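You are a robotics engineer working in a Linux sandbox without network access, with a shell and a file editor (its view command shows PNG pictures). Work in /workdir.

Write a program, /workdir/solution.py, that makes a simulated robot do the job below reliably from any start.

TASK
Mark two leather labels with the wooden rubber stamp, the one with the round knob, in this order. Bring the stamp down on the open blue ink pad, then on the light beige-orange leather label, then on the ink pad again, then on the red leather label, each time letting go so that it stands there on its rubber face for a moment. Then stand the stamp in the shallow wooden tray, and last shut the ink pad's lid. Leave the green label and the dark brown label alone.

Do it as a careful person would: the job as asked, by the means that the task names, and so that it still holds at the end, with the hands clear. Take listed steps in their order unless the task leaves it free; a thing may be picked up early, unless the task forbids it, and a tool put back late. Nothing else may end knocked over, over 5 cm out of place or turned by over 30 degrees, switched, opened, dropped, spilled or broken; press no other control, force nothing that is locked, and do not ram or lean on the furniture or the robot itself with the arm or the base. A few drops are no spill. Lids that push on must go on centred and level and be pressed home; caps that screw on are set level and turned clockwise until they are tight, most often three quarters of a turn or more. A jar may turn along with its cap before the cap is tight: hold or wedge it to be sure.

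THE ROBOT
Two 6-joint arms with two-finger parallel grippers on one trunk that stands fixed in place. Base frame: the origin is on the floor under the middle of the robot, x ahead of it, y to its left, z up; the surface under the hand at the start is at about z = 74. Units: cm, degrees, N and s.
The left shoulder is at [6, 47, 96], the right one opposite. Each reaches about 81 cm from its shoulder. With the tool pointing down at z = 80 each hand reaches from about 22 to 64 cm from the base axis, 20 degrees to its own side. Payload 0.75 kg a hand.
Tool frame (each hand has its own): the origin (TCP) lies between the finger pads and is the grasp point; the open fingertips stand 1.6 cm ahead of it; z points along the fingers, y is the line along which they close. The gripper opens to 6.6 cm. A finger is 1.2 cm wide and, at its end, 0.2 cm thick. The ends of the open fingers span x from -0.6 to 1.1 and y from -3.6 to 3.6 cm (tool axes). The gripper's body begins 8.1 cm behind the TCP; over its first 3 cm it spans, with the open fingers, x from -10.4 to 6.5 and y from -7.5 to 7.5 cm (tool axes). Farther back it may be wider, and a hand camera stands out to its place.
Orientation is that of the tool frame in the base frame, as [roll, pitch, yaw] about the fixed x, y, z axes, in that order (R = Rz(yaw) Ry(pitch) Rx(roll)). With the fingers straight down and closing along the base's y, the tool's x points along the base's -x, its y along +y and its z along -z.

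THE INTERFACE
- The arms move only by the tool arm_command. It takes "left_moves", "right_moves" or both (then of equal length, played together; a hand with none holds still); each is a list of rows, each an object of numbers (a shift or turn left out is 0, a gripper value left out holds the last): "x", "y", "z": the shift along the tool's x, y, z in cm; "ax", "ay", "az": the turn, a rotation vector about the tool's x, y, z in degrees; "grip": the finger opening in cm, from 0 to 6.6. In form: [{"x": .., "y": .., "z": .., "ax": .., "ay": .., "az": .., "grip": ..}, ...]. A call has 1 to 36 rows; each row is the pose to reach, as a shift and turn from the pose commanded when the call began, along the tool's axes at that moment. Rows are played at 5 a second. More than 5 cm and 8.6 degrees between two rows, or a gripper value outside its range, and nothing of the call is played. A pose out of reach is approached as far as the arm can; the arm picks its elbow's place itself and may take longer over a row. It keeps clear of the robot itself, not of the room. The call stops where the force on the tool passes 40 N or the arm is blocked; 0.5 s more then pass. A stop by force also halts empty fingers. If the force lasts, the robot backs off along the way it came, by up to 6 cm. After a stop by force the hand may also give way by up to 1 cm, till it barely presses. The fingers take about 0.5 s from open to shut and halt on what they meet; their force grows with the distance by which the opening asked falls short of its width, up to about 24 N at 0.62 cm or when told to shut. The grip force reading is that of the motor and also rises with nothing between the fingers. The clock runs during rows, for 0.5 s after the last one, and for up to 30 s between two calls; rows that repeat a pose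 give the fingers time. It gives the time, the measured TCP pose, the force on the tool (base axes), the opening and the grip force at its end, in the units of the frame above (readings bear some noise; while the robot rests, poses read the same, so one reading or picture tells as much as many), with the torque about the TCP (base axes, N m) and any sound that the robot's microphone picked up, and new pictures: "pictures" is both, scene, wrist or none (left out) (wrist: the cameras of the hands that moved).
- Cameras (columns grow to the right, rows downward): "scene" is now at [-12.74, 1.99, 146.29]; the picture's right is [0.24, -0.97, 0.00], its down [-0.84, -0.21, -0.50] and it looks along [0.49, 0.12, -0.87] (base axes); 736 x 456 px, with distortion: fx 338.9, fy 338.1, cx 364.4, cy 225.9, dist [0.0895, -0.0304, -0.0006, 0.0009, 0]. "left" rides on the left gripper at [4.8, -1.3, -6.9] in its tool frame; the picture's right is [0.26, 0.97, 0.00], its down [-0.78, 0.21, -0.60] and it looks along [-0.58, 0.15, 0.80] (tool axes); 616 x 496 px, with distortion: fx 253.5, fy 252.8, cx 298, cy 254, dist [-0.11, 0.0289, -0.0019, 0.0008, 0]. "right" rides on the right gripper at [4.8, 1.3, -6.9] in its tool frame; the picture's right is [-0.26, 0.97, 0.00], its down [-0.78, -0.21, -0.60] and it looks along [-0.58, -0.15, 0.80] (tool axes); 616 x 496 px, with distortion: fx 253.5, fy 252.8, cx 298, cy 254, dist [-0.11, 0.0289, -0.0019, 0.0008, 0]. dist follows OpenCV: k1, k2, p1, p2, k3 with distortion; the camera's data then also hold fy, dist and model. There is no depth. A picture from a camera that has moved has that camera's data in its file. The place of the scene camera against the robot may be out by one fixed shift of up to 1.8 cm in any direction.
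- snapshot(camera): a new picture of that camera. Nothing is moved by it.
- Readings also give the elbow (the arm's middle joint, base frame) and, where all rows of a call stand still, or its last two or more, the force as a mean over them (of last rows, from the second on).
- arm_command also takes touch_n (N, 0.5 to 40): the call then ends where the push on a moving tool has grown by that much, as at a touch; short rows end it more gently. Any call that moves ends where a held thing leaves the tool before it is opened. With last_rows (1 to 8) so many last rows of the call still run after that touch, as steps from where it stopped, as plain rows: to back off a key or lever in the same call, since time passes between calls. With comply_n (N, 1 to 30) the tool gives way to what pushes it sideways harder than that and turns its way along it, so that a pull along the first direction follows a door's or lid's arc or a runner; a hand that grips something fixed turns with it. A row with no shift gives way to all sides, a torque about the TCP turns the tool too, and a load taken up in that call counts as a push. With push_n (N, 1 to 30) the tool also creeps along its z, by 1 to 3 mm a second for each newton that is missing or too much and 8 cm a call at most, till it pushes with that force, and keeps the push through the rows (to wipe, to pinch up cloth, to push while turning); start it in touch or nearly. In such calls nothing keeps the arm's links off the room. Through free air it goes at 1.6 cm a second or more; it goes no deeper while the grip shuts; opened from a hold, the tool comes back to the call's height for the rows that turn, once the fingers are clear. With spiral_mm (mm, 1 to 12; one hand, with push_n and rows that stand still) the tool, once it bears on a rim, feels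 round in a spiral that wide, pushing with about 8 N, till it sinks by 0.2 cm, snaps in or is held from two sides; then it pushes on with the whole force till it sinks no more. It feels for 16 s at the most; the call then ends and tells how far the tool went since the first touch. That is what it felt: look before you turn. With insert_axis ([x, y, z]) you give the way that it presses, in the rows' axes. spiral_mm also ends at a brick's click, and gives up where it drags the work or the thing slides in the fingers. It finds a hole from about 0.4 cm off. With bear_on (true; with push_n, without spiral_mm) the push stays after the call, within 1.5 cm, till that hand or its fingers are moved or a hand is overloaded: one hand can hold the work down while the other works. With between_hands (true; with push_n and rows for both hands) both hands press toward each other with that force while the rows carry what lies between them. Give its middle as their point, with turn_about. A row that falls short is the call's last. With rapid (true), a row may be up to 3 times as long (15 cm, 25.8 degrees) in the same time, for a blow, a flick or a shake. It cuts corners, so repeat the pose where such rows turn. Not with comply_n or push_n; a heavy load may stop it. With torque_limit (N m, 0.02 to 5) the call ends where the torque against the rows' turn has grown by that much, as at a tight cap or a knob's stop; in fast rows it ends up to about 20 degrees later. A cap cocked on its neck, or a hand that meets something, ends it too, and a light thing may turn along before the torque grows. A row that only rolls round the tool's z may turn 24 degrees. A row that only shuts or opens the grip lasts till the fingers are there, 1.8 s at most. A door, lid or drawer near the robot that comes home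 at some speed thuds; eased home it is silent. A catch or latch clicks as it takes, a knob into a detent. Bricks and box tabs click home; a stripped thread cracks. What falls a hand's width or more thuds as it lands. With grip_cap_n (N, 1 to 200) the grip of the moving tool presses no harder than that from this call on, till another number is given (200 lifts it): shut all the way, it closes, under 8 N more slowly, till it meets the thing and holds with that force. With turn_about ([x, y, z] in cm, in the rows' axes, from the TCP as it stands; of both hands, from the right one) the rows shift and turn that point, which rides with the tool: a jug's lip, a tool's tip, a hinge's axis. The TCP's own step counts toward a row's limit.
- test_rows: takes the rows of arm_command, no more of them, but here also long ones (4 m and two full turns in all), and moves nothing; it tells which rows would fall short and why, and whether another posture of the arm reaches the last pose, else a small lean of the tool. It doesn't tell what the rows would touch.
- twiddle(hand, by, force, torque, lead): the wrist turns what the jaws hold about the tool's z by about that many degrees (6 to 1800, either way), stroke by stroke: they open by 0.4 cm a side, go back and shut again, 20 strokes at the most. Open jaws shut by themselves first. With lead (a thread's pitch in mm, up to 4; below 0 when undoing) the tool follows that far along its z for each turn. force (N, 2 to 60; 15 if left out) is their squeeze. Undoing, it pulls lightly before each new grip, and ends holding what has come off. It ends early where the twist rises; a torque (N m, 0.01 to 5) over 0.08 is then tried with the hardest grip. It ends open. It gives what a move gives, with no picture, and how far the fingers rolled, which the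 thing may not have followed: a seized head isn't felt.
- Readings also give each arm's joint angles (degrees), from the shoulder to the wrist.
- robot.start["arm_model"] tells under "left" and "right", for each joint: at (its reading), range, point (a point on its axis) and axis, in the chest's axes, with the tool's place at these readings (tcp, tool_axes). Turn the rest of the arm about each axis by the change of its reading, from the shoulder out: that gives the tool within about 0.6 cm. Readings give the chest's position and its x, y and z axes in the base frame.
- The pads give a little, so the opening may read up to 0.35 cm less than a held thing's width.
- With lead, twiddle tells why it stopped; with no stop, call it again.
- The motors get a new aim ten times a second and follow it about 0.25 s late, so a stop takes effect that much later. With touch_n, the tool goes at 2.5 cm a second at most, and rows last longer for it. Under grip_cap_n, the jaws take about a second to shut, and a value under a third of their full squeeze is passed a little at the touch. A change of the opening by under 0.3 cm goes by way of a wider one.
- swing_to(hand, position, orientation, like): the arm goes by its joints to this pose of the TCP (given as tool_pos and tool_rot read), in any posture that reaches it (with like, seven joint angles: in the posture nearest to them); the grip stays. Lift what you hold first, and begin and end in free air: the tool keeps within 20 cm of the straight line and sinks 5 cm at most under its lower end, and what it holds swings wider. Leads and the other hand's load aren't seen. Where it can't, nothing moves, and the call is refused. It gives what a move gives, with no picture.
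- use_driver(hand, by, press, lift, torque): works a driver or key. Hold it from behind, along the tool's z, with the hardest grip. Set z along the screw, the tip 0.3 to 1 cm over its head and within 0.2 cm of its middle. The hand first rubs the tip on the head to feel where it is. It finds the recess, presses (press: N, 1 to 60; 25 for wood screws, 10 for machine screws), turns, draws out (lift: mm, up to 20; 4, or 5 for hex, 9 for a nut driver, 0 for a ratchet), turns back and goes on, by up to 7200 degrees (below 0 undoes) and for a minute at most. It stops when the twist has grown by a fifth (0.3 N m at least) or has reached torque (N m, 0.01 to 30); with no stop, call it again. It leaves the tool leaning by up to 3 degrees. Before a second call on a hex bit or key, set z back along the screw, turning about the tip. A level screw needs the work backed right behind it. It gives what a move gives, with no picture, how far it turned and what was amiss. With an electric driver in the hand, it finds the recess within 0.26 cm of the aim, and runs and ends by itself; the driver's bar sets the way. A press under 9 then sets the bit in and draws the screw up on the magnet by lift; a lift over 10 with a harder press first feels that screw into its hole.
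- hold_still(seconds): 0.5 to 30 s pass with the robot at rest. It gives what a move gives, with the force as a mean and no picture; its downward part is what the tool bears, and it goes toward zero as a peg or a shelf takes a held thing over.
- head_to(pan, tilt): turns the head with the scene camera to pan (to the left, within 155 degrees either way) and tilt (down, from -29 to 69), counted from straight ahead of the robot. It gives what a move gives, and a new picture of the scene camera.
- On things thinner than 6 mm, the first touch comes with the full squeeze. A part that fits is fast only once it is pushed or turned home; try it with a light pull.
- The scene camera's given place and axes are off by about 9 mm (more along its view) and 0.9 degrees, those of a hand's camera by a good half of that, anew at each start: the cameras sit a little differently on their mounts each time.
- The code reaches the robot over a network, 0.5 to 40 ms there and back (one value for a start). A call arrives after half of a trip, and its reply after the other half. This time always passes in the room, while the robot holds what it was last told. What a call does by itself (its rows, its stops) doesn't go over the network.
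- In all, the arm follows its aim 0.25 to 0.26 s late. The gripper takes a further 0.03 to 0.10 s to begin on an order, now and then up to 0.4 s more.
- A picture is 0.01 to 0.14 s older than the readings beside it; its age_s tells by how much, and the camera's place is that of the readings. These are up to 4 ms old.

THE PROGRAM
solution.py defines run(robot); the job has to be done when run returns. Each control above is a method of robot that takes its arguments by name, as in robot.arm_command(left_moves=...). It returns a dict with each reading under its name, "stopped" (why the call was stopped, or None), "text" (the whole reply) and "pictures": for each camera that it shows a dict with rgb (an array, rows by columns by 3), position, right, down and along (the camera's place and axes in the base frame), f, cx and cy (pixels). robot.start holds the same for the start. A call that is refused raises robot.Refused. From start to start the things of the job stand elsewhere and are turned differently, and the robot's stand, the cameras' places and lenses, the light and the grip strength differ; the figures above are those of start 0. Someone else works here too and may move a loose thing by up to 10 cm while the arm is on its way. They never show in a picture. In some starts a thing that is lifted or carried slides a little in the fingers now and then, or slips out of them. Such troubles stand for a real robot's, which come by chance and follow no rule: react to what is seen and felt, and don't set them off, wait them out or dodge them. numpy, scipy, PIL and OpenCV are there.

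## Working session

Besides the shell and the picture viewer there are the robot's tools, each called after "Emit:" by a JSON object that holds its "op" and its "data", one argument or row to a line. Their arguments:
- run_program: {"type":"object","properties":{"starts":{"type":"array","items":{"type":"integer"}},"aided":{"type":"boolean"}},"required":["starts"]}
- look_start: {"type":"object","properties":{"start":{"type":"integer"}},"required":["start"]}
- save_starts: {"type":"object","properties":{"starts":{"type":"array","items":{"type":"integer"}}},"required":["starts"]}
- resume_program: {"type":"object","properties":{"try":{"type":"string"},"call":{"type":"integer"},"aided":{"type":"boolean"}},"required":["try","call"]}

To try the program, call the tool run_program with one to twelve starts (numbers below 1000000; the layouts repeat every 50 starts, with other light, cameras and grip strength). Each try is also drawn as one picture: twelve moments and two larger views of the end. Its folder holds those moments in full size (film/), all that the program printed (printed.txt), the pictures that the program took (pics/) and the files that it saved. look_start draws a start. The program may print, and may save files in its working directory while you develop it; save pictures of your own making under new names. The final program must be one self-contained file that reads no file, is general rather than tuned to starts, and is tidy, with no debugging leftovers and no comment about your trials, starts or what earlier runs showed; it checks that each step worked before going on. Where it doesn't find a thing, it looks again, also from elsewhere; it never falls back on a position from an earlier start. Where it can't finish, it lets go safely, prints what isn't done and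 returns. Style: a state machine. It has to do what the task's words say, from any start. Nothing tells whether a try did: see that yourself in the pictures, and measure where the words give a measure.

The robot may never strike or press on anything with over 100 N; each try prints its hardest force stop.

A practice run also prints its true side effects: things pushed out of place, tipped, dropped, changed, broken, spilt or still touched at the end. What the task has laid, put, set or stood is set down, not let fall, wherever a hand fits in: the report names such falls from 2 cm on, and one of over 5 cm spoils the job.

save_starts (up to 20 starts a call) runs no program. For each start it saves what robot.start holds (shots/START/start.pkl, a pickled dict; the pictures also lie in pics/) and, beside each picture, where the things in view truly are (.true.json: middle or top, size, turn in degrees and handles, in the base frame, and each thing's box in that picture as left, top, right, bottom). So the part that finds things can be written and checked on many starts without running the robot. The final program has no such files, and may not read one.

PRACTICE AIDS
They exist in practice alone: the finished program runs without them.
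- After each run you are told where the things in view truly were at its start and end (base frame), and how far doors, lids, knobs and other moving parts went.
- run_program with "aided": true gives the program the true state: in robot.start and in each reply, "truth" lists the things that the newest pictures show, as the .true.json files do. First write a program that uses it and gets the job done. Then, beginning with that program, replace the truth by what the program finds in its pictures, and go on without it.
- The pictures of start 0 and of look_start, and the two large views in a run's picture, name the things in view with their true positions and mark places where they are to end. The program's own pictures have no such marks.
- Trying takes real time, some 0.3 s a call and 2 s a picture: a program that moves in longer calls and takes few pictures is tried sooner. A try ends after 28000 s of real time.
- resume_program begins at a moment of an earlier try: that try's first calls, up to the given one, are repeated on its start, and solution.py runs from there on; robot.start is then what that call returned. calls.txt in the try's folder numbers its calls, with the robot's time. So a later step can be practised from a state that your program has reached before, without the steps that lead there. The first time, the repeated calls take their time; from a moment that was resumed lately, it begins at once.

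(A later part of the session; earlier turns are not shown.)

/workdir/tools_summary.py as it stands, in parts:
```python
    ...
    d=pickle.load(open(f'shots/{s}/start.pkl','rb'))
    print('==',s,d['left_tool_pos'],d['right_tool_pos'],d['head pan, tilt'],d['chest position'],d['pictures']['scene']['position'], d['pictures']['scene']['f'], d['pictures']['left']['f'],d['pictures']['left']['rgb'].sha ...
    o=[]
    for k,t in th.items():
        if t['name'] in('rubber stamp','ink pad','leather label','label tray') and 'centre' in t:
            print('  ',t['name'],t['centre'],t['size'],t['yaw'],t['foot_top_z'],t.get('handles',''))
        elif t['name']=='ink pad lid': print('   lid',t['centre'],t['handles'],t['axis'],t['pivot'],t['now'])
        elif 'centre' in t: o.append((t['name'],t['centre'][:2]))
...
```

```bash
cd /workdir; mkdir -p view; cat > mont.py <<'E'
import sys,cv2,numpy as np
def mont(files,out,cols=3,scale=1.0,labels=None):
    ims=[cv2.imread(f) if isinstance(f,str) else f for f in files]
    h=max(i.shape[0] for i in ims); w=max(i.shape[1] for i in ims)
    rows=(len(ims)+cols-1)//cols
    M=np.zeros((rows*h,cols*w,3),np.uint8)
    for k,i in enumerate(ims):
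        i=i.copy()
        lab=labels[k] if labels else (files[k][-30:] if isinstance(files[k],str) else '')
        cv2.putText(i,lab,(3,14),0,0.45,(0,255,255),1)
        M[k//cols*h:k//cols*h+i.shape[0],k%cols*w:k%cols*w+i.shape[1]]=i
    if scale!=1: M=cv2.resize(M,None,fx=scale,fy=scale,interpolation=cv2.INTER_AREA if scale<1 else cv2.INTER_CUBIC)
    cv2.imwrite(out,M)
if __name__=='__main__':
    mont(sys.argv[4:],sys.argv[1],int(sys.argv[2]),float(sys.argv[3]))
E
python3 mont.py view/a.png 3 1 shots/{0,1,2}/pics/000_{scene,left,right}.png
```

```text
(no output)
```

View /workdir/view/a.png

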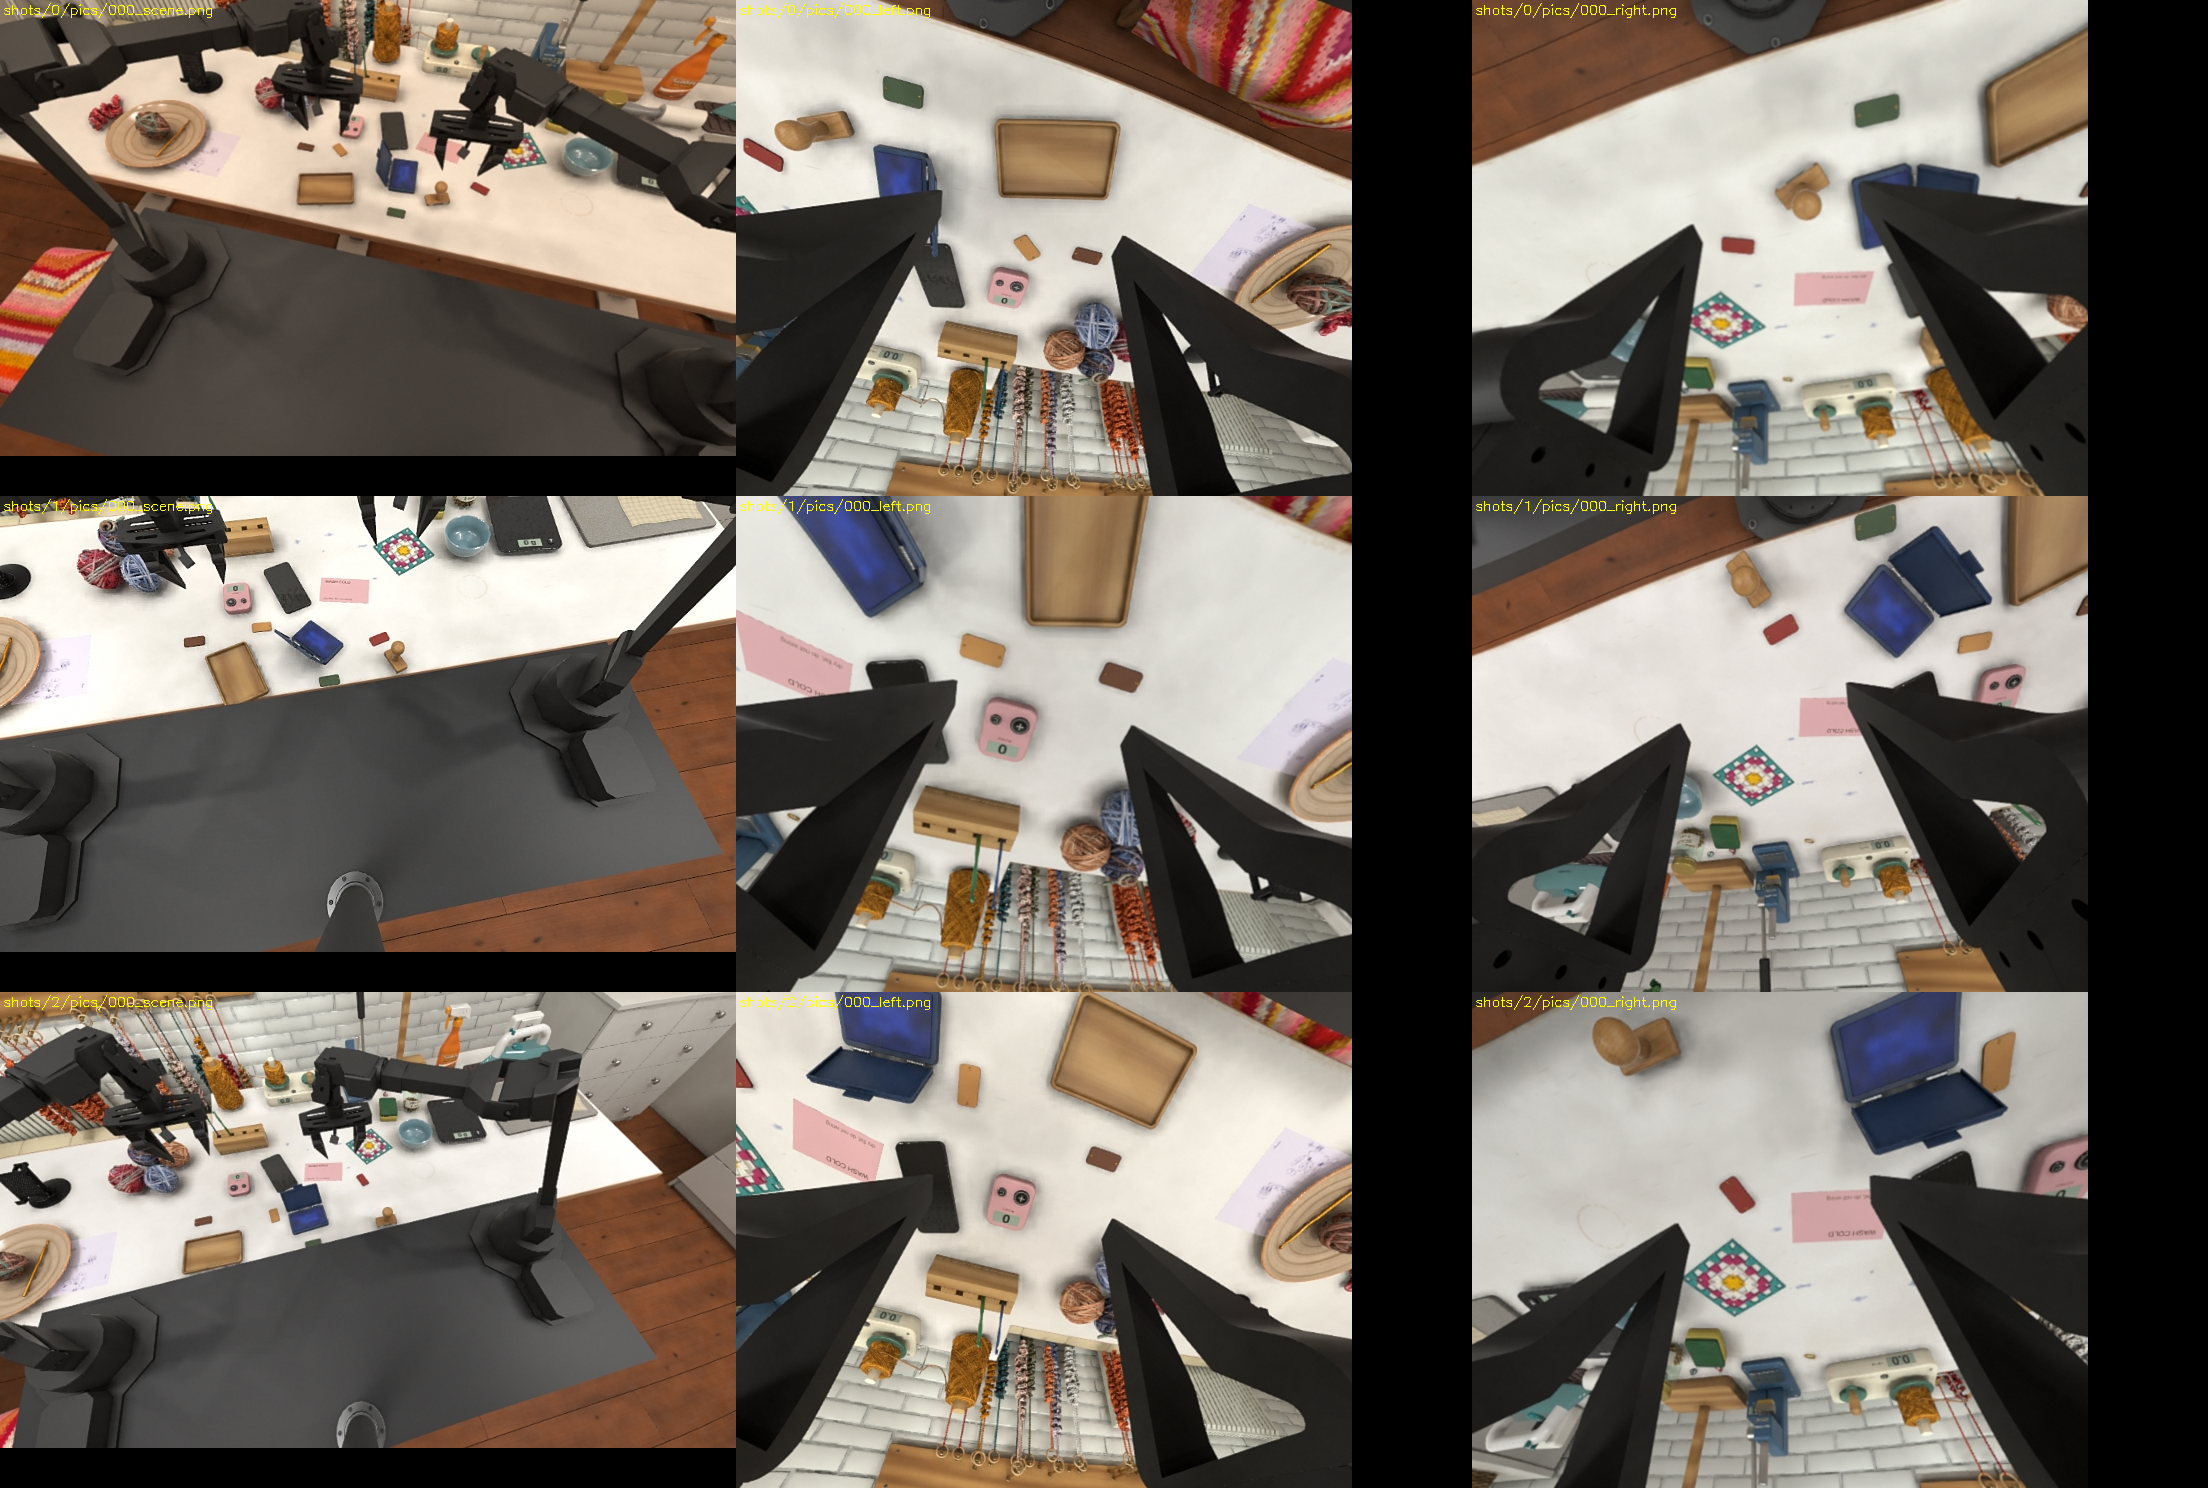

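```bash
cd /workdir; cat > truth.py <<'E'
import json,pickle,os,numpy as np
def things(s):
    th={}
    for c in ['scene','left','right']:
        for t in json.load(open(f'/workdir/shots/{s}/pics/000_{c}.true.json'))['things']:
            k=(t['name'],tuple(t.get('centre',t.get('top'))))
            if k not in th: th[k]=t
    return list(th.values())
def start(s): return pickle.load(open(f'/workdir/shots/{s}/start.pkl','rb'))
def starts(): return sorted(int(x) for x in os.listdir('/workdir/shots'))
E
cat > plan.py <<'E'
from truth import *
import cv2
from mont import mont
ims=[]
names=set()
for s in starts():
    I=np.full((260,400,3),255,np.uint8)
    P=lambda x,y:(int(200-y*3.6),int(255-x*3.6))
    d=start(s)
    for t in things(s):
        names.add(t['name'])
        if 'centre' in t and 'size' in t:
            a=np.radians(t['yaw']);u=np.array([np.cos(a),np.sin(a)]);v=np.array([-u[1],u[0]])
            pts=[P(*(np.array(t['centre'][:2])+i*u*t['size'][0]/2+j*v*t['size'][1]/2)) for i,j in((1,1),(1,-1),(-1,-1),(-1,1))]
            col={'rubber stamp':(0,120,255),'ink pad':(255,0,0),'leather label':(0,0,255) if t['yaw']!=-90 else (0,120,0),'label tray':(0,160,200)}.get(t['name'],(170,170,170))
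            cv2.polylines(I,[np.array(pts)],True,col,1)
        if t['name']=='ink pad lid':
            ax=np.array(t['axis'][:2]);p=np.array(t['pivot'][:2]);h=np.array(t['handles'][0][:2])
            cv2.polylines(I,[np.array([P(*(p+ax*5.5)),P(*(p-ax*5.5)),P(*(h-ax*5.5)),P(*(h+ax*5.5))])],True,(200,0,200),1)
    for h,y in(('left',47),('right',-47)):
        cv2.circle(I,P(6,y),4,(0,0,0),-1); cv2.circle(I,P(*d[h+'_tool_pos'][:2]),2,(0,0,0),-1)
        cv2.circle(I,P(6,y),int(55*3.6),(200,200,200),1)
    cv2.putText(I,str(s),(3,40),0,0.7,(0,0,0),2);cv2.rectangle(I,(0,0),(399,259),(0,0,0))
    ims.append(I)
mont(ims,'view/a.png',5,1,labels=['']*len(ims))
print(names)
for s in starts():
    d=start(s)
    if abs(d['right_tool_pos'][1])>40 or abs(d['left_tool_pos'][1])>45: print(s,d['left_tool_pos'],d['left_tool_rot'],d['right_tool_pos'],d['right_tool_rot'],d['right_joint angles'])
E
python3 plan.py
```

```text
{'label tray', 'pale yarn ball', 'row counter', 'cotton lining', 'yarn scale', 'row counter plus key', 'yarn scale tare button', 'mobile phone', 'granny square', 'ink pad lid', 'care card', 'rubber stamp', 'leather label', 'crochet hook', 'bead bowl', 'mottled yarn ball', 'ink pad', 'row counter clear key', 'stitch chart', 'felt pressing mat'}
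8 [40.3, 28.73, 96.66] [179.8, -0.6, 180.0] [45.85, -70.59, 92.63] [179.7, -0.7, 179.9] [-30.6, 24.2, 0.0, 81.9, -0.1, 74.7, -30.5]
14 [44.42, 28.54, 101.02] [179.7, -0.5, 179.9] [46.64, -69.34, 90.53] [178.8, -2.4, -180.0] [-28.7, 26.9, 0.0, 81.7, -0.2, 74.1, -28.7]
```

View /workdir/view/a.png

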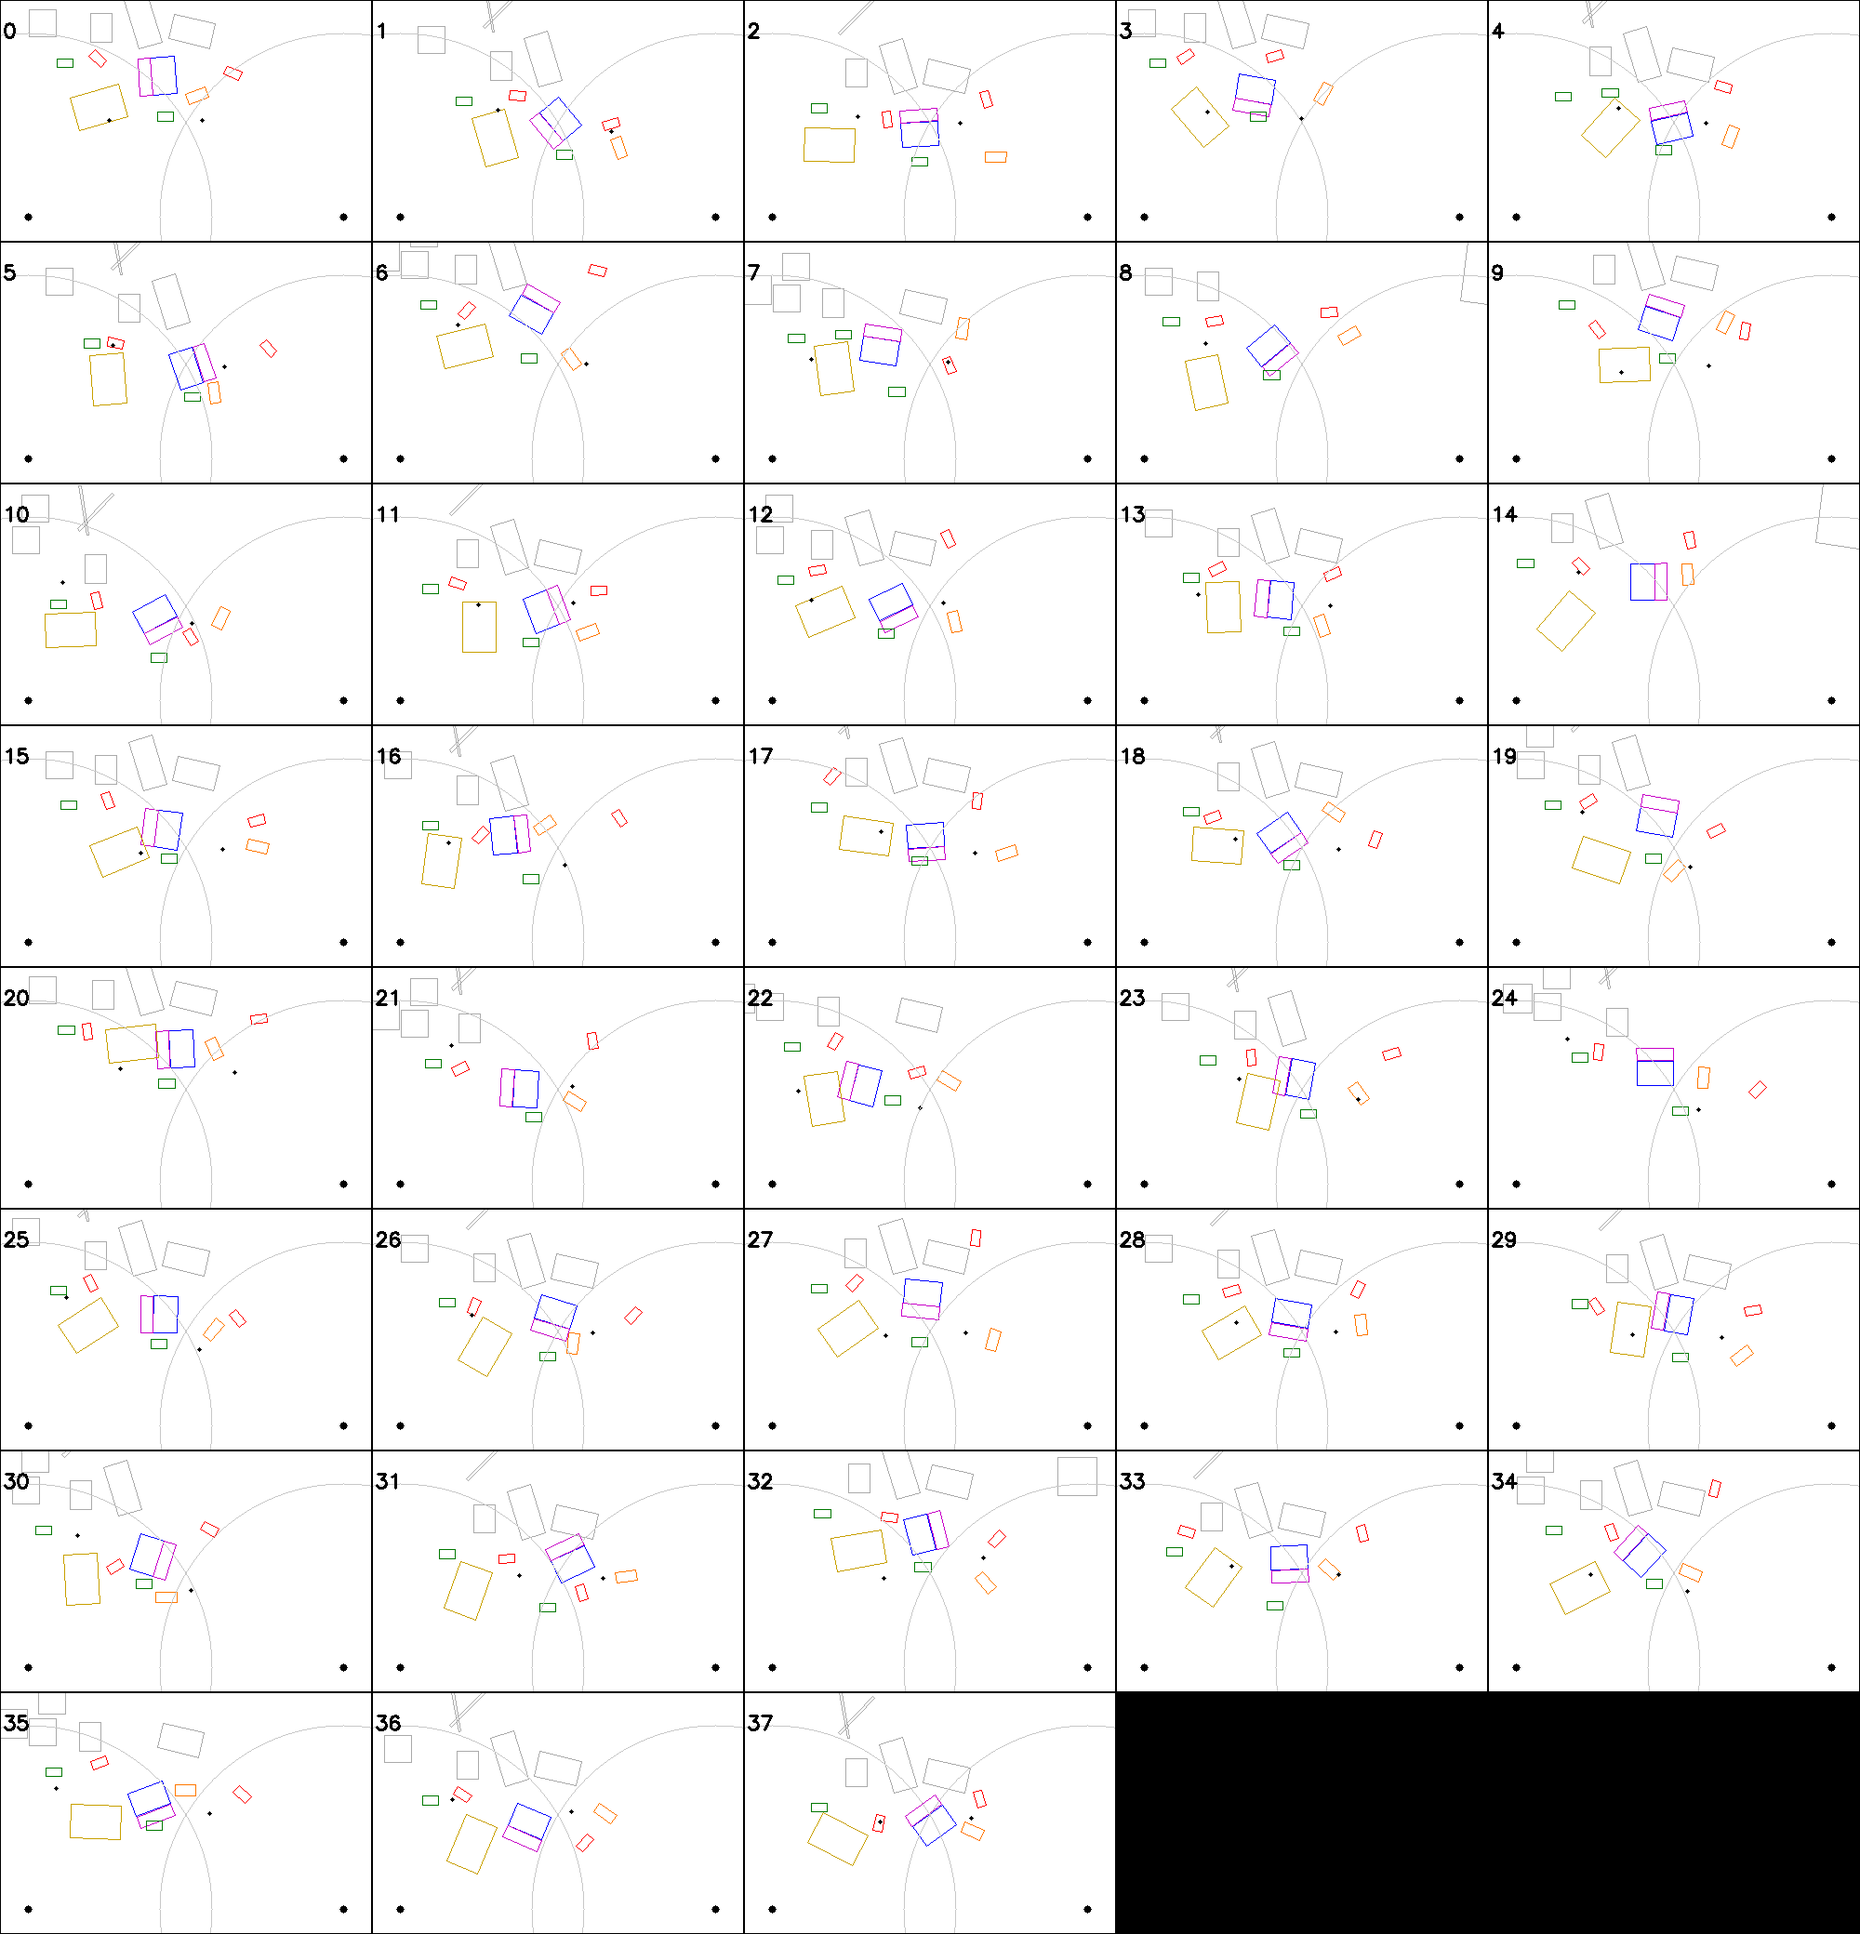

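```bash
cd /workdir; cat > camerr.py <<'E'
from truth import *
import cv2
from scipy.optimize import least_squares
from scipy.spatial.transform import Rotation as Ro
def proj(p,P,R=None,t=None):
    if R is None: R=np.array([p['right'],p['down'],p['along']]).T; t=p['position']
    q=(P-t)@R; x=q[:,0]/q[:,2]; y=q[:,1]/q[:,2]; r=x*x+y*y; k=p['dist']
    g=1+k[0]*r+k[1]*r*r
    return np.c_[p['f']*(x*g+2*k[2]*x*y+k[3]*(r+2*x*x))+p['cx'],p['fy']*(y*g+k[2]*(r+2*y*y)+2*k[3]*x*y)+p['cy']]
def corners(t):
    a=np.radians(t['yaw']);u=np.array([np.cos(a),np.sin(a),0]);v=np.array([-u[1],u[0],0]);s=np.array(t['size'])/2
    return np.array([t['centre']+i*u*s[0]+j*v*s[1]+np.array([0,0,k*s[2]]) for i in(-1,1) for j in(-1,1) for k in(-1,1)])
np.set_printoptions(precision=1,suppress=True,linewidth=200)
if __name__=='__main__':
  for s in starts()[:20]:
    d=start(s); line=f'{s:2d}'
    for c in ['scene','left','right']:
        p=d['pictures'][c]; H,W=p['rgb'].shape[:2]
        T=[t for t in json.load(open(f'shots/{s}/pics/000_{c}.true.json'))['things'] if 'box' in t and 'size' in t and len(t['size'])==3 and t['box'][0]>1 and t['box'][1]>1 and t['box'][2]<W-2 and t['box'][3]<H-2]
        if len(T)<4: line+=f' | {c} few'; continue
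        R0=np.array([p['right'],p['down'],p['along']]).T
        def f(x):
            R=Ro.from_rotvec(x[:3],degrees=True).as_matrix()@R0
            r=[]
            for t in T:
                u=proj(p,corners(t),R,p['position']+x[3:]); r+=list(np.r_[u.min(0),u.max(0)]-t['box'])
            return np.array(r)
        o=least_squares(f,np.zeros(6),loss='soft_l1')
        line+=f' | {c} {np.abs(f(np.zeros(6))).mean():.1f} rot{o.x[:3]} t{o.x[3:]} {np.abs(o.fun).mean():.2f}'
    print(line)
E
python3 camerr.py
```

```text
 0 | scene 6.3 rot[-0.1 -0.3 -0. ] t[0.3 0.8 2.7] 1.46 | left 7.1 rot[-1.5 -1.2  1.7] t[-0.4 -0.4 -0.4] 3.60 | right 4.3 rot[ 0.6  0.2 -0. ] t[-0.1 -0.5  0.7] 3.77
 1 | scene 4.7 rot[-1.1  0.2  0.4] t[-0.5 -0.5  0.7] 1.80 | left 11.1 rot[-2.7  7.2  1.2] t[4.  0.1 1.4] 8.38 | right 8.0 rot[-2.1  0.2  0.1] t[0.  0.9 1.2] 7.18
 2 | scene 2.4 rot[-0.2  2.2  1. ] t[ 3.5 -1.2  2.9] 1.41 | left 7.5 rot[-0.6  0.7  3.6] t[ 0.4  0.1 -0. ] 4.98 | right 13.8 rot[-2.5 -1.2 -2.9] t[-0.9  0.9 -0.4] 7.55
 3 | scene 2.4 rot[-0.8  1.   0.4] t[ 1.4 -0.   1. ] 1.61 | left 9.1 rot[ 0.5 -3.7  2.2] t[-1.5 -0.7 -0.6] 5.17 | right 7.1 rot[ 1.1 -0.4  1. ] t[ 0.4 -1.6 -1. ] 4.56
 4 | scene 2.5 rot[0.  0.9 0.2] t[ 0.1 -0.4  0.5] 0.95 | left 11.0 rot[-2.1  9.6  1.5] t[ 5.  -0.5  3. ] 7.42 | right 9.9 rot[ 0.  -1.  -0.5] t[-0.2 -0.5  1.2] 5.82
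 5 | scene 3.4 rot[ 0.5  4.2 -0.4] t[5.2 0.5 4.6] 2.53 | left 18.7 rot[ 1.6 15.5 -4.8] t[6.7 0.6 1.9] 10.98 | right 13.1 rot[-0.5  2.9 -3.1] t[1.9 0.6 1.2] 9.48
 6 | scene 5.1 rot[0.5 1.  0.3] t[0.1 0.3 1.1] 2.48 | left 12.2 rot[ 7.3 -0.7 -1.5] t[-0.9 -1.9  1.3] 5.51 | right 12.9 rot[-1.2  5.6 -1.9] t[ 1.7 -0.5  1.1] 4.68
 7 | scene 3.0 rot[-0.7  0.  -1. ] t[-0.1  1.2  0.8] 2.13 | left 8.4 rot[ 4.  -0.1  3.4] t[-0.5 -2.   0.9] 4.67 | right 15.8 rot[1.7 1.2 0.2] t[-0.5  0.6  1.5] 4.35
 8 | scene 7.1 rot[ 0.3  0.3 -1.1] t[-1.  -1.4 -1. ] 1.50 | left 13.8 rot[-0.9  1.8 -0.7] t[-1.5  0.4 -0.1] 3.29 | right few
 9 | scene 4.5 rot[-0.3 -0.1 -0. ] t[-1.  -1.5  1.5] 1.20 | left 14.4 rot[ 3.7 -3.5 -3.8] t[-0.7  1.4  0.2] 2.45 | right 10.7 rot[ 1.1 -2.4  1.3] t[-0.8  0.4  0. ] 2.82
10 | scene 6.5 rot[-2.5  4.8 -1.9] t[4.6 3.7 4.7] 4.19 | left 11.7 rot[9.5 1.3 1. ] t[-0.7 -6.2 -0.8] 7.31 | right 4.2 rot[-1.5  1.5 -1.5] t[1.  0.9 0.2] 1.69
11 | scene 5.7 rot[-0.7  0.8  0.4] t[ 2.4 -1.  -0.2] 1.99 | left 9.8 rot[ 3.5  1.6 -0.3] t[ 0.3 -0.9  1.1] 5.21 | right 12.0 rot[ 0.9 10.  -1. ] t[5.3 0.1 5.4] 8.11
12 | scene 4.1 rot[-0.3  1.2  0.4] t[ 0.5 -0.6  0.3] 1.79 | left 6.9 rot[-0.2 -6.   3.8] t[-3.1 -0.8 -0.7] 3.31 | right 5.6 rot[-0.7 -2.   1.8] t[-1.3 -0.2  0.1] 3.94
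13 | scene 3.6 rot[0.6 0.3 0.3] t[ 2.  -1.7 -0.5] 1.28 | left 7.5 rot[ 1.7 -3.3  4.8] t[-3.  -1.9  0.8] 4.71 | right 10.7 rot[-4.4 -7.5 -0.1] t[-3.7  1.7 -1. ] 5.27
14 | scene 4.4 rot[ 1.  -1.1  0.8] t[-0.1 -2.   0.3] 1.13 | left 4.2 rot[0.6 1.4 2.5] t[ 0.8 -0.6  0.4] 1.30 | right few
15 | scene 4.4 rot[0.  0.3 0.4] t[-0.6  0.1 -0.6] 1.62 | left 13.1 rot[ 0.2 -5.2 -0.4] t[-1.2 -1.5 -0.4] 2.43 | right 7.7 rot[-0.4  2.4 -0.6] t[ 0.7 -1.2  0.7] 2.09
16 | scene 5.6 rot[-1.4  2.2 -0. ] t[4.9 0.8 2.9] 2.19 | left 7.5 rot[ 1.3  0.  -1.1] t[-0.1 -0.6  0.8] 6.61 | right 23.6 rot[ 5.  -0.4 -2.1] t[-2.4  1.1  1.7] 6.17
17 | scene 1.9 rot[-0.9 -0.1 -0.1] t[-1.   0.8  1.1] 1.19 | left 13.9 rot[-2.8  0.3  1.1] t[ 0.3 -0.1  0.3] 8.77 | right 12.4 rot[-4.9  0.7  3. ] t[1.1 1.4 0.5] 5.92
18 | scene 5.5 rot[-0.2 -0.4 -0.1] t[-0.8  3.3  0.7] 0.79 | left 10.1 rot[-1.   5.6  1.2] t[2.6 1.2 1. ] 5.64 | right 18.4 rot[-4.1 -6.  -1.1] t[-2.4  1.  -1.5] 10.02
19 | scene 4.3 rot[ 0.4  2.3 -0.1] t[ 0.7 -0.9  3.6] 3.10 | left 14.1 rot[ 0.3 -5.   8.5] t[-2.9 -3.3  0.2] 9.39 | right 10.9 rot[-2.5 -0.2 -0.5] t[0.2 0.6 0.9] 7.52
```

```bash
cd /workdir; mkdir -p dev; cat > dev/base0.py <<'E'
import numpy as np, pickle, json
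from scipy.spatial.transform import Rotation as Ro
np.set_printoptions(precision=2,suppress=True,linewidth=200)
def Rz(a): return Ro.from_euler('z',a,degrees=True).as_matrix()
def Ry(a): return Ro.from_euler('y',a,degrees=True).as_matrix()
DOWN=np.diag([-1.,1,-1])
def tool_R(az,tilt=0,roll=0): return Rz(az)@Ry(-tilt)@DOWN@Rz(roll)
class X:
    def __init__(s,robot):
        s.r=robot; s.last=robot.start; s.log=[('start',robot.start)]
        s.cmd={h:s.pose(h) for h in('left','right')}
    def rec(s,tag,d):
        s.log.append((tag,d))
        if 'left_tool_pos' in d: s.last=d
        return d
    def pose(s,h): return np.array(s.last[h+'_tool_pos']),Ro.from_euler('xyz',s.last[h+'_tool_rot'],degrees=True).as_matrix()
    def move(s,h,p,R=None,grip=None,step=3,tag='',hold=0,**kw):
        p0,R0=s.cmd[h]; p=np.array(p,float)
        if R is None: R=R0
        d=R0.T@(p-p0); w=Ro.from_matrix(R0.T@R).as_rotvec(degrees=True)
        n=int(max(1,np.ceil(np.linalg.norm(d)/step),np.ceil(np.linalg.norm(w)/7)))
        rows=[]
        for k in list(range(1,n+1))+[n]*hold:
            row=dict(zip(('x','y','z','ax','ay','az'),map(float,np.r_[d,w]*k/n)))
            if grip is not None: row['grip']=grip
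            rows.append(row)
        o=s.rec(tag,s.r.arm_command(**{h+'_moves':rows},**kw))
        s.cmd[h]=(p,R)
        q,Q=s.pose(h)
        print(len(s.log)-1,tag,h,'t',o['time_s'],'cmd',p,'err',q-p,'rot',Ro.from_matrix(Q@R.T).as_rotvec(degrees=True),'F',o[h+'_force'],'w',o[h+'_gripper_width'],o[h+'_gripper_force'],'q',o[h+'_joint angles'],o['stopped'])
        return o
    def save(s): pickle.dump(s.log,open('log.pkl','wb'))
def find(d,name): return [t for t in d['truth'] if t['name']==name and 'centre' in t]
E
cat dev/base0.py - > solution.py <<'E'
def run(robot):
    x=X(robot)
    try:
        print(robot.start.keys()); print(robot.start['truth'] if not isinstance(robot.start['truth'],list) else [t['name'] for t in robot.start['truth']])
        print([a for a in dir(robot) if not a.startswith('_')])
        o=x.rec('head',robot.head_to(pan=5,tilt=50)); print(o['text'])
        k=np.array([42.2,-3.4,80.1])
        x.move('left',[36,20,90],tool_R(-45,0),pictures='wrist',tag='padview')
        x.move('left',[48,24,88],tool_R(-90,10),pictures='wrist',tag='padback')
        x.move('left',[36,8,84],tool_R(0,20),pictures='wrist',tag='padside')
        x.move('left',[33,12,82],tool_R(-60,30),pictures='wrist',tag='stampside')
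        R=tool_R(50,10)
        x.move('right',k-R[:,2]*12,R,pictures='both',tag='above')
        x.move('right',k-R[:,2]*6,R,pictures='wrist',tag='above')
        x.move('right',k+[0,0,.5],R,pictures='wrist',tag='at',step=1.5)
        o=x.rec('snap',robot.snapshot(camera='left')); print(o.keys(),o['text'])
        x.move('right',k+[0,0,.5],R,grip=0,pictures='wrist',tag='grip')
        x.rec('snap',robot.snapshot(camera='left'))
        o=x.move('right',k+[0,0,5],R,pictures='both',tag='lift'); print(o['text'],find(o,'rubber stamp'))
        x.rec('snap',robot.snapshot(camera='left'))
        o=x.move('right',k+[0,0,10],R,pictures='both',tag='lift'); print(find(o,'rubber stamp'))
        x.rec('snap',robot.snapshot(camera='left'))
        o=x.move('right',k+[0,0,-1.5],R,pictures='wrist',tag='down',step=.5,touch_n=5); print(o['text'],find(o,'rubber stamp'))
        x.rec('snap',robot.snapshot(camera='left'))
        x.cmd['right']=x.pose('right')
        o=x.move('right',x.cmd['right'][0],grip=6.6,pictures='wrist',tag='open'); print(find(o,'rubber stamp'))
        o=x.move('right',k+[0,0,10],pictures='wrist',tag='up')
        o=x.move('right',[46,-2,88],tool_R(80,10),pictures='wrist',tag='padfront')
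        o=x.move('right',[46,-2,88],grip=0,pictures='wrist',tag='shut')
        o=x.move('right',[46,-2,88],grip=3.3,pictures='wrist',tag='half')
    finally: x.save()
E
```

```text
(no output)
```

Emit:
{"op": "run_program", "data": {
  "starts": [0],
  "aided": true
}}

```text
start 0: the program ran to its end; ended at 25 s after 22 calls; force stops 0; side effects: stamp tipped; stamp was dropped, not set down; rubber stamp was let fall 7 cm into its place; picture: runs/003_start0/film.png
truly, at the start (base frame, cm): rubber stamp middle [42.2, -3.4, 77.9], turned -69.0 degrees; ink pad middle [48.2, 6.6, 74.6], turned 4.0 degrees; leather label middle [53.4, 26.3, 74.2], turned -132.0 degrees; leather label middle [49.0, -14.0, 74.2], turned -112.0 degrees; label tray top [38.7, 26.0, 74.5], turned 106.0 degrees; ink pad lid middle [47.8, 12.3, 78.7], turned to 115.0 degrees (shut 0.0, open 115.0); leather label middle [36.0, 6.2, 74.2], turned -90.0 degrees; label tray middle [38.7, 26.0, 74.7], turned 106.0 degrees; leather label middle [52.0, 36.2, 74.2], turned -90.0 degrees; care card middle [61.5, -1.8, 74.0], turned -103.0 degrees; row counter clear key middle [60.6, 23.5, 76.0], slid to -0.0 (shut 0.0, open 0.2); row counter plus key middle [60.6, 26.5, 76.0], slid to -0.0 (shut 0.0, open 0.2); row counter middle [62.5, 25.2, 74.9], turned -90.0 degrees; mobile phone middle [64.5, 12.7, 74.4], turned -73.0 degrees; granny square middle [65.0, -23.0, 74.3], its own corners [[57.1, -20.0, 74.3], [62.0, -30.9, 74.3], [72.9, -26.1, 74.3], [68.0, -15.1, 74.3]], 100% lying open; pale yarn ball middle [64.0, 42.8, 78.0], turned -90.0 degrees
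truly, at the end (base frame, cm): rubber stamp middle [35.0, -4.7, 75.6], turned -87.0 degrees; ink pad middle [48.2, 6.6, 74.6], turned 4.0 degrees; leather label middle [53.4, 26.3, 74.2], turned -132.0 degrees; leather label middle [49.0, -14.0, 74.2], turned -112.0 degrees; label tray top [38.7, 26.0, 74.5], turned 106.0 degrees; ink pad lid middle [47.8, 12.3, 78.7], turned to 115.0 degrees (shut 0.0, open 115.0); leather label middle [36.0, 6.2, 74.2], turned -90.0 degrees; label tray middle [38.7, 26.0, 74.7], turned 106.0 degrees; care card middle [61.5, -1.8, 74.0], turned -103.0 degrees; mobile phone middle [64.5, 12.7, 74.4], turned -73.0 degrees; row counter clear key middle [60.6, 23.5, 76.0], slid to -0.0 (shut 0.0, open 0.2); leather label middle [52.0, 36.2, 74.2], turned -90.0 degrees; granny square middle [65.0, -23.0, 74.3], its own corners [[57.1, -20.0, 74.3], [62.0, -30.9, 74.3], [72.9, -26.1, 74.3], [68.0, -15.1, 74.3]], 100% lying open; row counter plus key middle [60.6, 26.5, 76.0], slid to -0.0 (shut 0.0, open 0.2); row counter middle [62.5, 25.2, 74.9], turned -90.0 degrees; bead bowl middle [63.0, -39.0, 76.6], turned -90.0 degrees
truly, parts that move: ink pad lid turns from 0 (shut) to 115 (open) degrees: 115 at the start, 115 to 115 on the way, 115 at the end; row counter clear key slides from 0 (shut) to 2 (open) mm: -0 at the start, -0 to -0 on the way, -0 at the end; row counter plus key slides from 0 (shut) to 2 (open) mm: -0 at the start, -0 to -0 on the way, -0 at the end
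 [80.9, 88.9], 'handles': [[42.0, -3.5, 87.1]]}]
16 down right t 19.2 cmd [42.2 -3.4 78.6] err [-0.2  -0.17  9.52] rot [-1.68  1.42 -0.1 ] F [-10.1, -12.2, -2.7] w 3.0 24.3 q [50.4, 41.7, 0.0, 60.9, -0.1, 69.6, 0.4] stopped in row 2 (right hand): the force on the tool changed by as much as was asked; the commanded pose now lies on the row's line, as far along as the tool got
time_s: 19.2
left_tool_pos: [32.78, 12.02, 81.3]
left_tool_rot: [-179.6, 29.0, 120.0]
left_force: [-1.6, -0.7, -0.1]
left_ft_torque: [-0.1, -0.31, 0.05]
left_gripper_width: 6.59
left_gripper_force: 0.2
left_joint angles: [50.2, 19.8, 0.0, 121.6, 27.3, 11.3, -35.5]
left_elbow: [16.02, 34.62, 122.04]
right_tool_pos: [42.0, -3.57, 88.12]
right_tool_rot: [-180.0, 7.8, -130.1]
right_force: [-10.1, -12.2, -2.7]
right_ft_torque: [0.31, -0.22, 0.0]
right_gripper_width: 3.0
right_gripper_force: 24.3
right_joint angles: [50.4, 41.7, 0.0, 60.9, -0.1, 69.6, 0.4]
right_elbow: [21.38, -28.28, 114.29]
right joints allow a turn about the tool's z of: [170.0, -170.0]
chest position: [0.0, 0.01, 96.0]
chest axes: [[1.0, 0.0, 0.0], [0.0, 1.0, 0.0], [0.0, 0.0, 1.0]]
head pan, tilt: [5.1, 50.1]
stopped in row 2 (right hand): the force on the tool changed by as much as was asked; the commanded pose now lies on the row's line, as far along as the tool got [{'name': 'rubber stamp', 'centre': [41.9, -3.7, 84.9], 'size': [6.2, 3.2, 7.8], 'yaw': -69.0, 'tilt': 2, 'foot_top_z': [80.9, 88.9], 'handles': [[41.9, -3.6, 87.1]]}]
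18 open right t 20.6 cmd [42.   -3.57 88.12] err [-0.01 -0.01  0.01] rot [0. 0. 0.] F [-6.7, -9.3, -1.8] w 6.61 0.1 q [50.4, 41.7, 0.0, 60.9, -0.1, 69.7, 0.4] None
[{'name': 'rubber stamp', 'centre': [34.5, -4.7, 75.8], 'size': [6.2, 3.2, 7.8], 'yaw': -87.0, 'tilt': 85, 'foot_top_z': [73.9, 77.8], 'handles': [[32.3, -4.8, 76.0]]}]
19 up right t 21.3 cmd [42.2 -3.4 90.1] err [-0.14 -0.05 -0.58] rot [-0.31  0.26  0.  ] F [-7.8, -8.4, -4.9] w 6.61 0.1 q [50.4, 41.7, 0.0, 58.1, -0.1, 72.8, 0.4] None
20 padfront right t 22.9 cmd [46. -2. 88.] err [-0.05  0.15  0.81] rot [ 0.39 -0.67 -0.31] F [-20.4, -19.9, -1.7] w 6.61 0.1 q [46.8, 51.2, 0.0, 42.1, 5.3, 77.6, -33.7] None
21 shut right t 24.0 cmd [46. -2. 88.] err [0.02 0.13 0.78] rot [ 0.56 -0.3   0.16] F [-20.6, -21.7, -3.8] w 0.01 18.4 q [46.6, 51.7, 0.0, 41.3, 5.7, 78.2, -34.4] None
22 half right t 25.4 cmd [46. -2. 88.] err [0.05 0.13 0.72] rot [ 0.54 -0.39  0.15] F [11.4, 13.0, 3.6] w 3.28 0.1 q [46.6, 51.7, 0.0, 41.4, 5.7, 78.0, -34.4] None
```

```bash
cd /workdir; ls runs/003_start0 runs/003_start0/pics; cut -c1-260 runs/003_start0/printed.txt | grep -v '^left_\|^right_\|^chest\|^head\|^time'; cat runs/003_start0/calls.txt | cut -c1-150| head -8
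```

```text
runs/003_start0:
calls.txt
film
film.png
log.pkl
pics
printed.txt
solution.py

runs/003_start0/pics:
000_left.json
000_left.png
000_right.json
000_right.png
000_scene.json
000_scene.png
001_scene.json
001_scene.png
002_left.json
002_left.png
003_left.json
003_left.png
004_left.json
004_left.png
006_left.json
006_left.png
007_right.json
007_right.png
007_scene.json
007_scene.png
008_right.json
008_right.png
009_right.json
009_right.png
010_left.json
010_left.png
011_right.json
011_right.png
012_left.json
012_left.png
013_right.json
013_right.png
013_scene.json
013_scene.png
014_left.json
014_left.png
015_right.json
015_right.png
015_scene.json
015_scene.png
016_left.json
016_left.png
017_right.json
017_right.png
018_left.json
018_left.png
019_right.json
019_right.png
020_right.json
020_right.png
021_right.json
021_right.png
022_right.json
022_right.png
024_right.json
024_right.png
dict_keys(['stopped', 'text', 'time_s', 'left_tool_pos', 'left_tool_rot', 'left_force', 'left_ft_torque', 'left_gripper_width', 'left_gripper_force', 'left_joint angles', 'left_elbow', 'right_tool_pos', 'right_tool_rot', 'right_force', 'right_ft_torque', 'righ
['rubber stamp', 'ink pad', 'leather label', 'leather label', 'label tray', 'ink pad lid', 'leather label', 'label tray', 'leather label', 'care card', 'row counter clear key', 'row counter plus key', 'row counter', 'mobile phone', 'granny square', 'pale yarn 
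['Refused', 'start']
2 padview left t 3.1 cmd [36. 20. 90.] err [0.21 0.1  0.69] rot [-0.35 -0.5   0.4 ] F [2.3, -1.0, 5.6] w 6.59 0.2 q [41.7, 14.3, 0.0, 101.2, 0.0, 64.0, -2.9] None
3 padback left t 5.0 cmd [48. 24. 88.] err [-0.34 -0.03  0.26] rot [-0.   -0.2   0.03] F [-15.5, 8.0, -0.4] w 6.59 0.0 q [25.2, 26.3, 0.0, 88.0, 10.2, 61.6, -69.4] None
4 padside left t 8.3 cmd [36.  8. 84.] err [0.14 0.31 0.14] rot [-0.19 -0.3  -0.17] F [-7.6, 13.0, 2.1] w 6.59 0.1 q [59.0, 29.4, 0.0, 93.7, -23.1, 48.4, 73.0] None
5 stampside left t 10.7 cmd [33. 12. 82.] err [-0.21 -0.02 -0.81] rot [ 1.    0.67 -0.55] F [8.3, -10.6, -7.3] w 6.59 0.1 q [50.4, 20.1, 0.0, 121.3, 25.6, 11.4, -34.1] None
6 above right t 12.9 cmd [40.86 -5.   91.92] err [-0.01  0.16  1.01] rot [ 0.69 -0.58 -0.5 ] F [0.8, 1.8, 6.3] w 6.59 0.0 q [50.5, 33.2, 0.0, 67.0, -0.1, 69.0, 0.9] None
7 above right t 13.8 cmd [41.53 -4.2  86.01] err [0.08 0.26 1.1 ] rot [ 0.61 -0.52 -0.3 ] F [2.2, 2.2, 5.6] w 6.59 0.0 q [50.4, 38.9, 0.0, 68.4, -0.1, 62.0, 0.7] None
8 at right t 15.2 cmd [42.2 -3.4 80.6] err [-0.09 -0.01  0.53] rot [ 0.08 -0.06 -0.3 ] F [-11.5, -14.8, 3.5] w 6.59 0.0 q [50.4, 45.6, 0.0, 67.9, -0.1, 56.5, 0.7] None
dict_keys(['stopped', 'text', 'taken', 'truth', 'pictures']) taken
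10 grip right t 16.2 cmd [42.2 -3.4 80.6] err [-0.03  0.07  0.54] rot [ 0.23 -0.19 -0.  ] F [-7.8, -9.5, 2.9] w 3.0 24.1 q [50.4, 45.6, 0.0, 67.8, -0.1, 56.3, 0.5] None
12 lift right t 17.1 cmd [42.2 -3.4 85.1] err [-0.3  -0.25 -2.01] rot [-1.53  1.29  0.  ] F [-0.1, -0.3, -8.7] w 3.0 23.3 q [50.4, 44.7, 0.0, 65.4, -0.1, 62.0, 0.5] None
right joints allow a turn about the tool's z of: [170.0, -170.0]
14 lift right t 18.1 cmd [42.2 -3.4 90.1] err [-0.18 -0.11 -1.98] rot [-1.45  1.22 -0.1 ] F [0.8, 1.2, -8.5] w 3.0 24.1 q [50.4, 41.7, 0.0, 60.9, -0.1, 69.4, 0.4] None
[{'name': 'rubber stamp', 'centre': [41.9, -3.6, 84.9], 'size': [6.2, 3.2, 7.8], 'yaw': -69.0, 'tilt': 2, 'foot_top_z': [80.9, 88.9], 'handles': [[42.0, -3.5, 87.1]]}]
16 down right t 19.2 cmd [42.2 -3.4 78.6] err [-0.2  -0.17  9.52] rot [-1.68  1.42 -0.1 ] F [-10.1, -12.2, -2.7] w 3.0 24.3 q [50.4, 41.7, 0.0, 60.9, -0.1, 69.6, 0.4] stopped in row 2 (right hand): the force on the tool changed by as much as was asked; the com
right joints allow a turn about the tool's z of: [170.0, -170.0]
stopped in row 2 (right hand): the force on the tool changed by as much as was asked; the commanded pose now lies on the row's line, as far along as the tool got [{'name': 'rubber stamp', 'centre': [41.9, -3.7, 84.9], 'size': [6.2, 3.2, 7.8], 'yaw': -69.0, 'ti
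18 open right t 20.6 cmd [42.   -3.57 88.12] err [-0.01 -0.01  0.01] rot [0. 0. 0.] F [-6.7, -9.3, -1.8] w 6.61 0.1 q [50.4, 41.7, 0.0, 60.9, -0.1, 69.7, 0.4] None
[{'name': 'rubber stamp', 'centre': [34.5, -4.7, 75.8], 'size': [6.2, 3.2, 7.8], 'yaw': -87.0, 'tilt': 85, 'foot_top_z': [73.9, 77.8], 'handles': [[32.3, -4.8, 76.0]]}]
19 up right t 21.3 cmd [42.2 -3.4 90.1] err [-0.14 -0.05 -0.58] rot [-0.31  0.26  0.  ] F [-7.8, -8.4, -4.9] w 6.61 0.1 q [50.4, 41.7, 0.0, 58.1, -0.1, 72.8, 0.4] None
20 padfront right t 22.9 cmd [46. -2. 88.] err [-0.05  0.15  0.81] rot [ 0.39 -0.67 -0.31] F [-20.4, -19.9, -1.7] w 6.61 0.1 q [46.8, 51.2, 0.0, 42.1, 5.3, 77.6, -33.7] None
21 shut right t 24.0 cmd [46. -2. 88.] err [0.02 0.13 0.78] rot [ 0.56 -0.3   0.16] F [-20.6, -21.7, -3.8] w 0.01 18.4 q [46.6, 51.7, 0.0, 41.3, 5.7, 78.2, -34.4] None
22 half right t 25.4 cmd [46. -2. 88.] err [0.05 0.13 0.72] rot [ 0.54 -0.39  0.15] F [11.4, 13.0, 3.6] w 3.28 0.1 q [46.6, 51.7, 0.0, 41.4, 5.7, 78.0, -34.4] None
1 1.2 s head_to
2 3.1 s arm_command
3 5.0 s arm_command
4 8.3 s arm_command
5 10.7 s arm_command
6 12.9 s arm_command
7 13.8 s arm_command
8 15.2 s arm_command
```

```bash
cd /workdir; P=runs/003_start0/pics; python3 mont.py view/a.png 3 1 $P/{002_left,003_left,004_left,006_left,007_right,008_right,011_right,012_left,015_right}.png
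```

```text
(no output)
```

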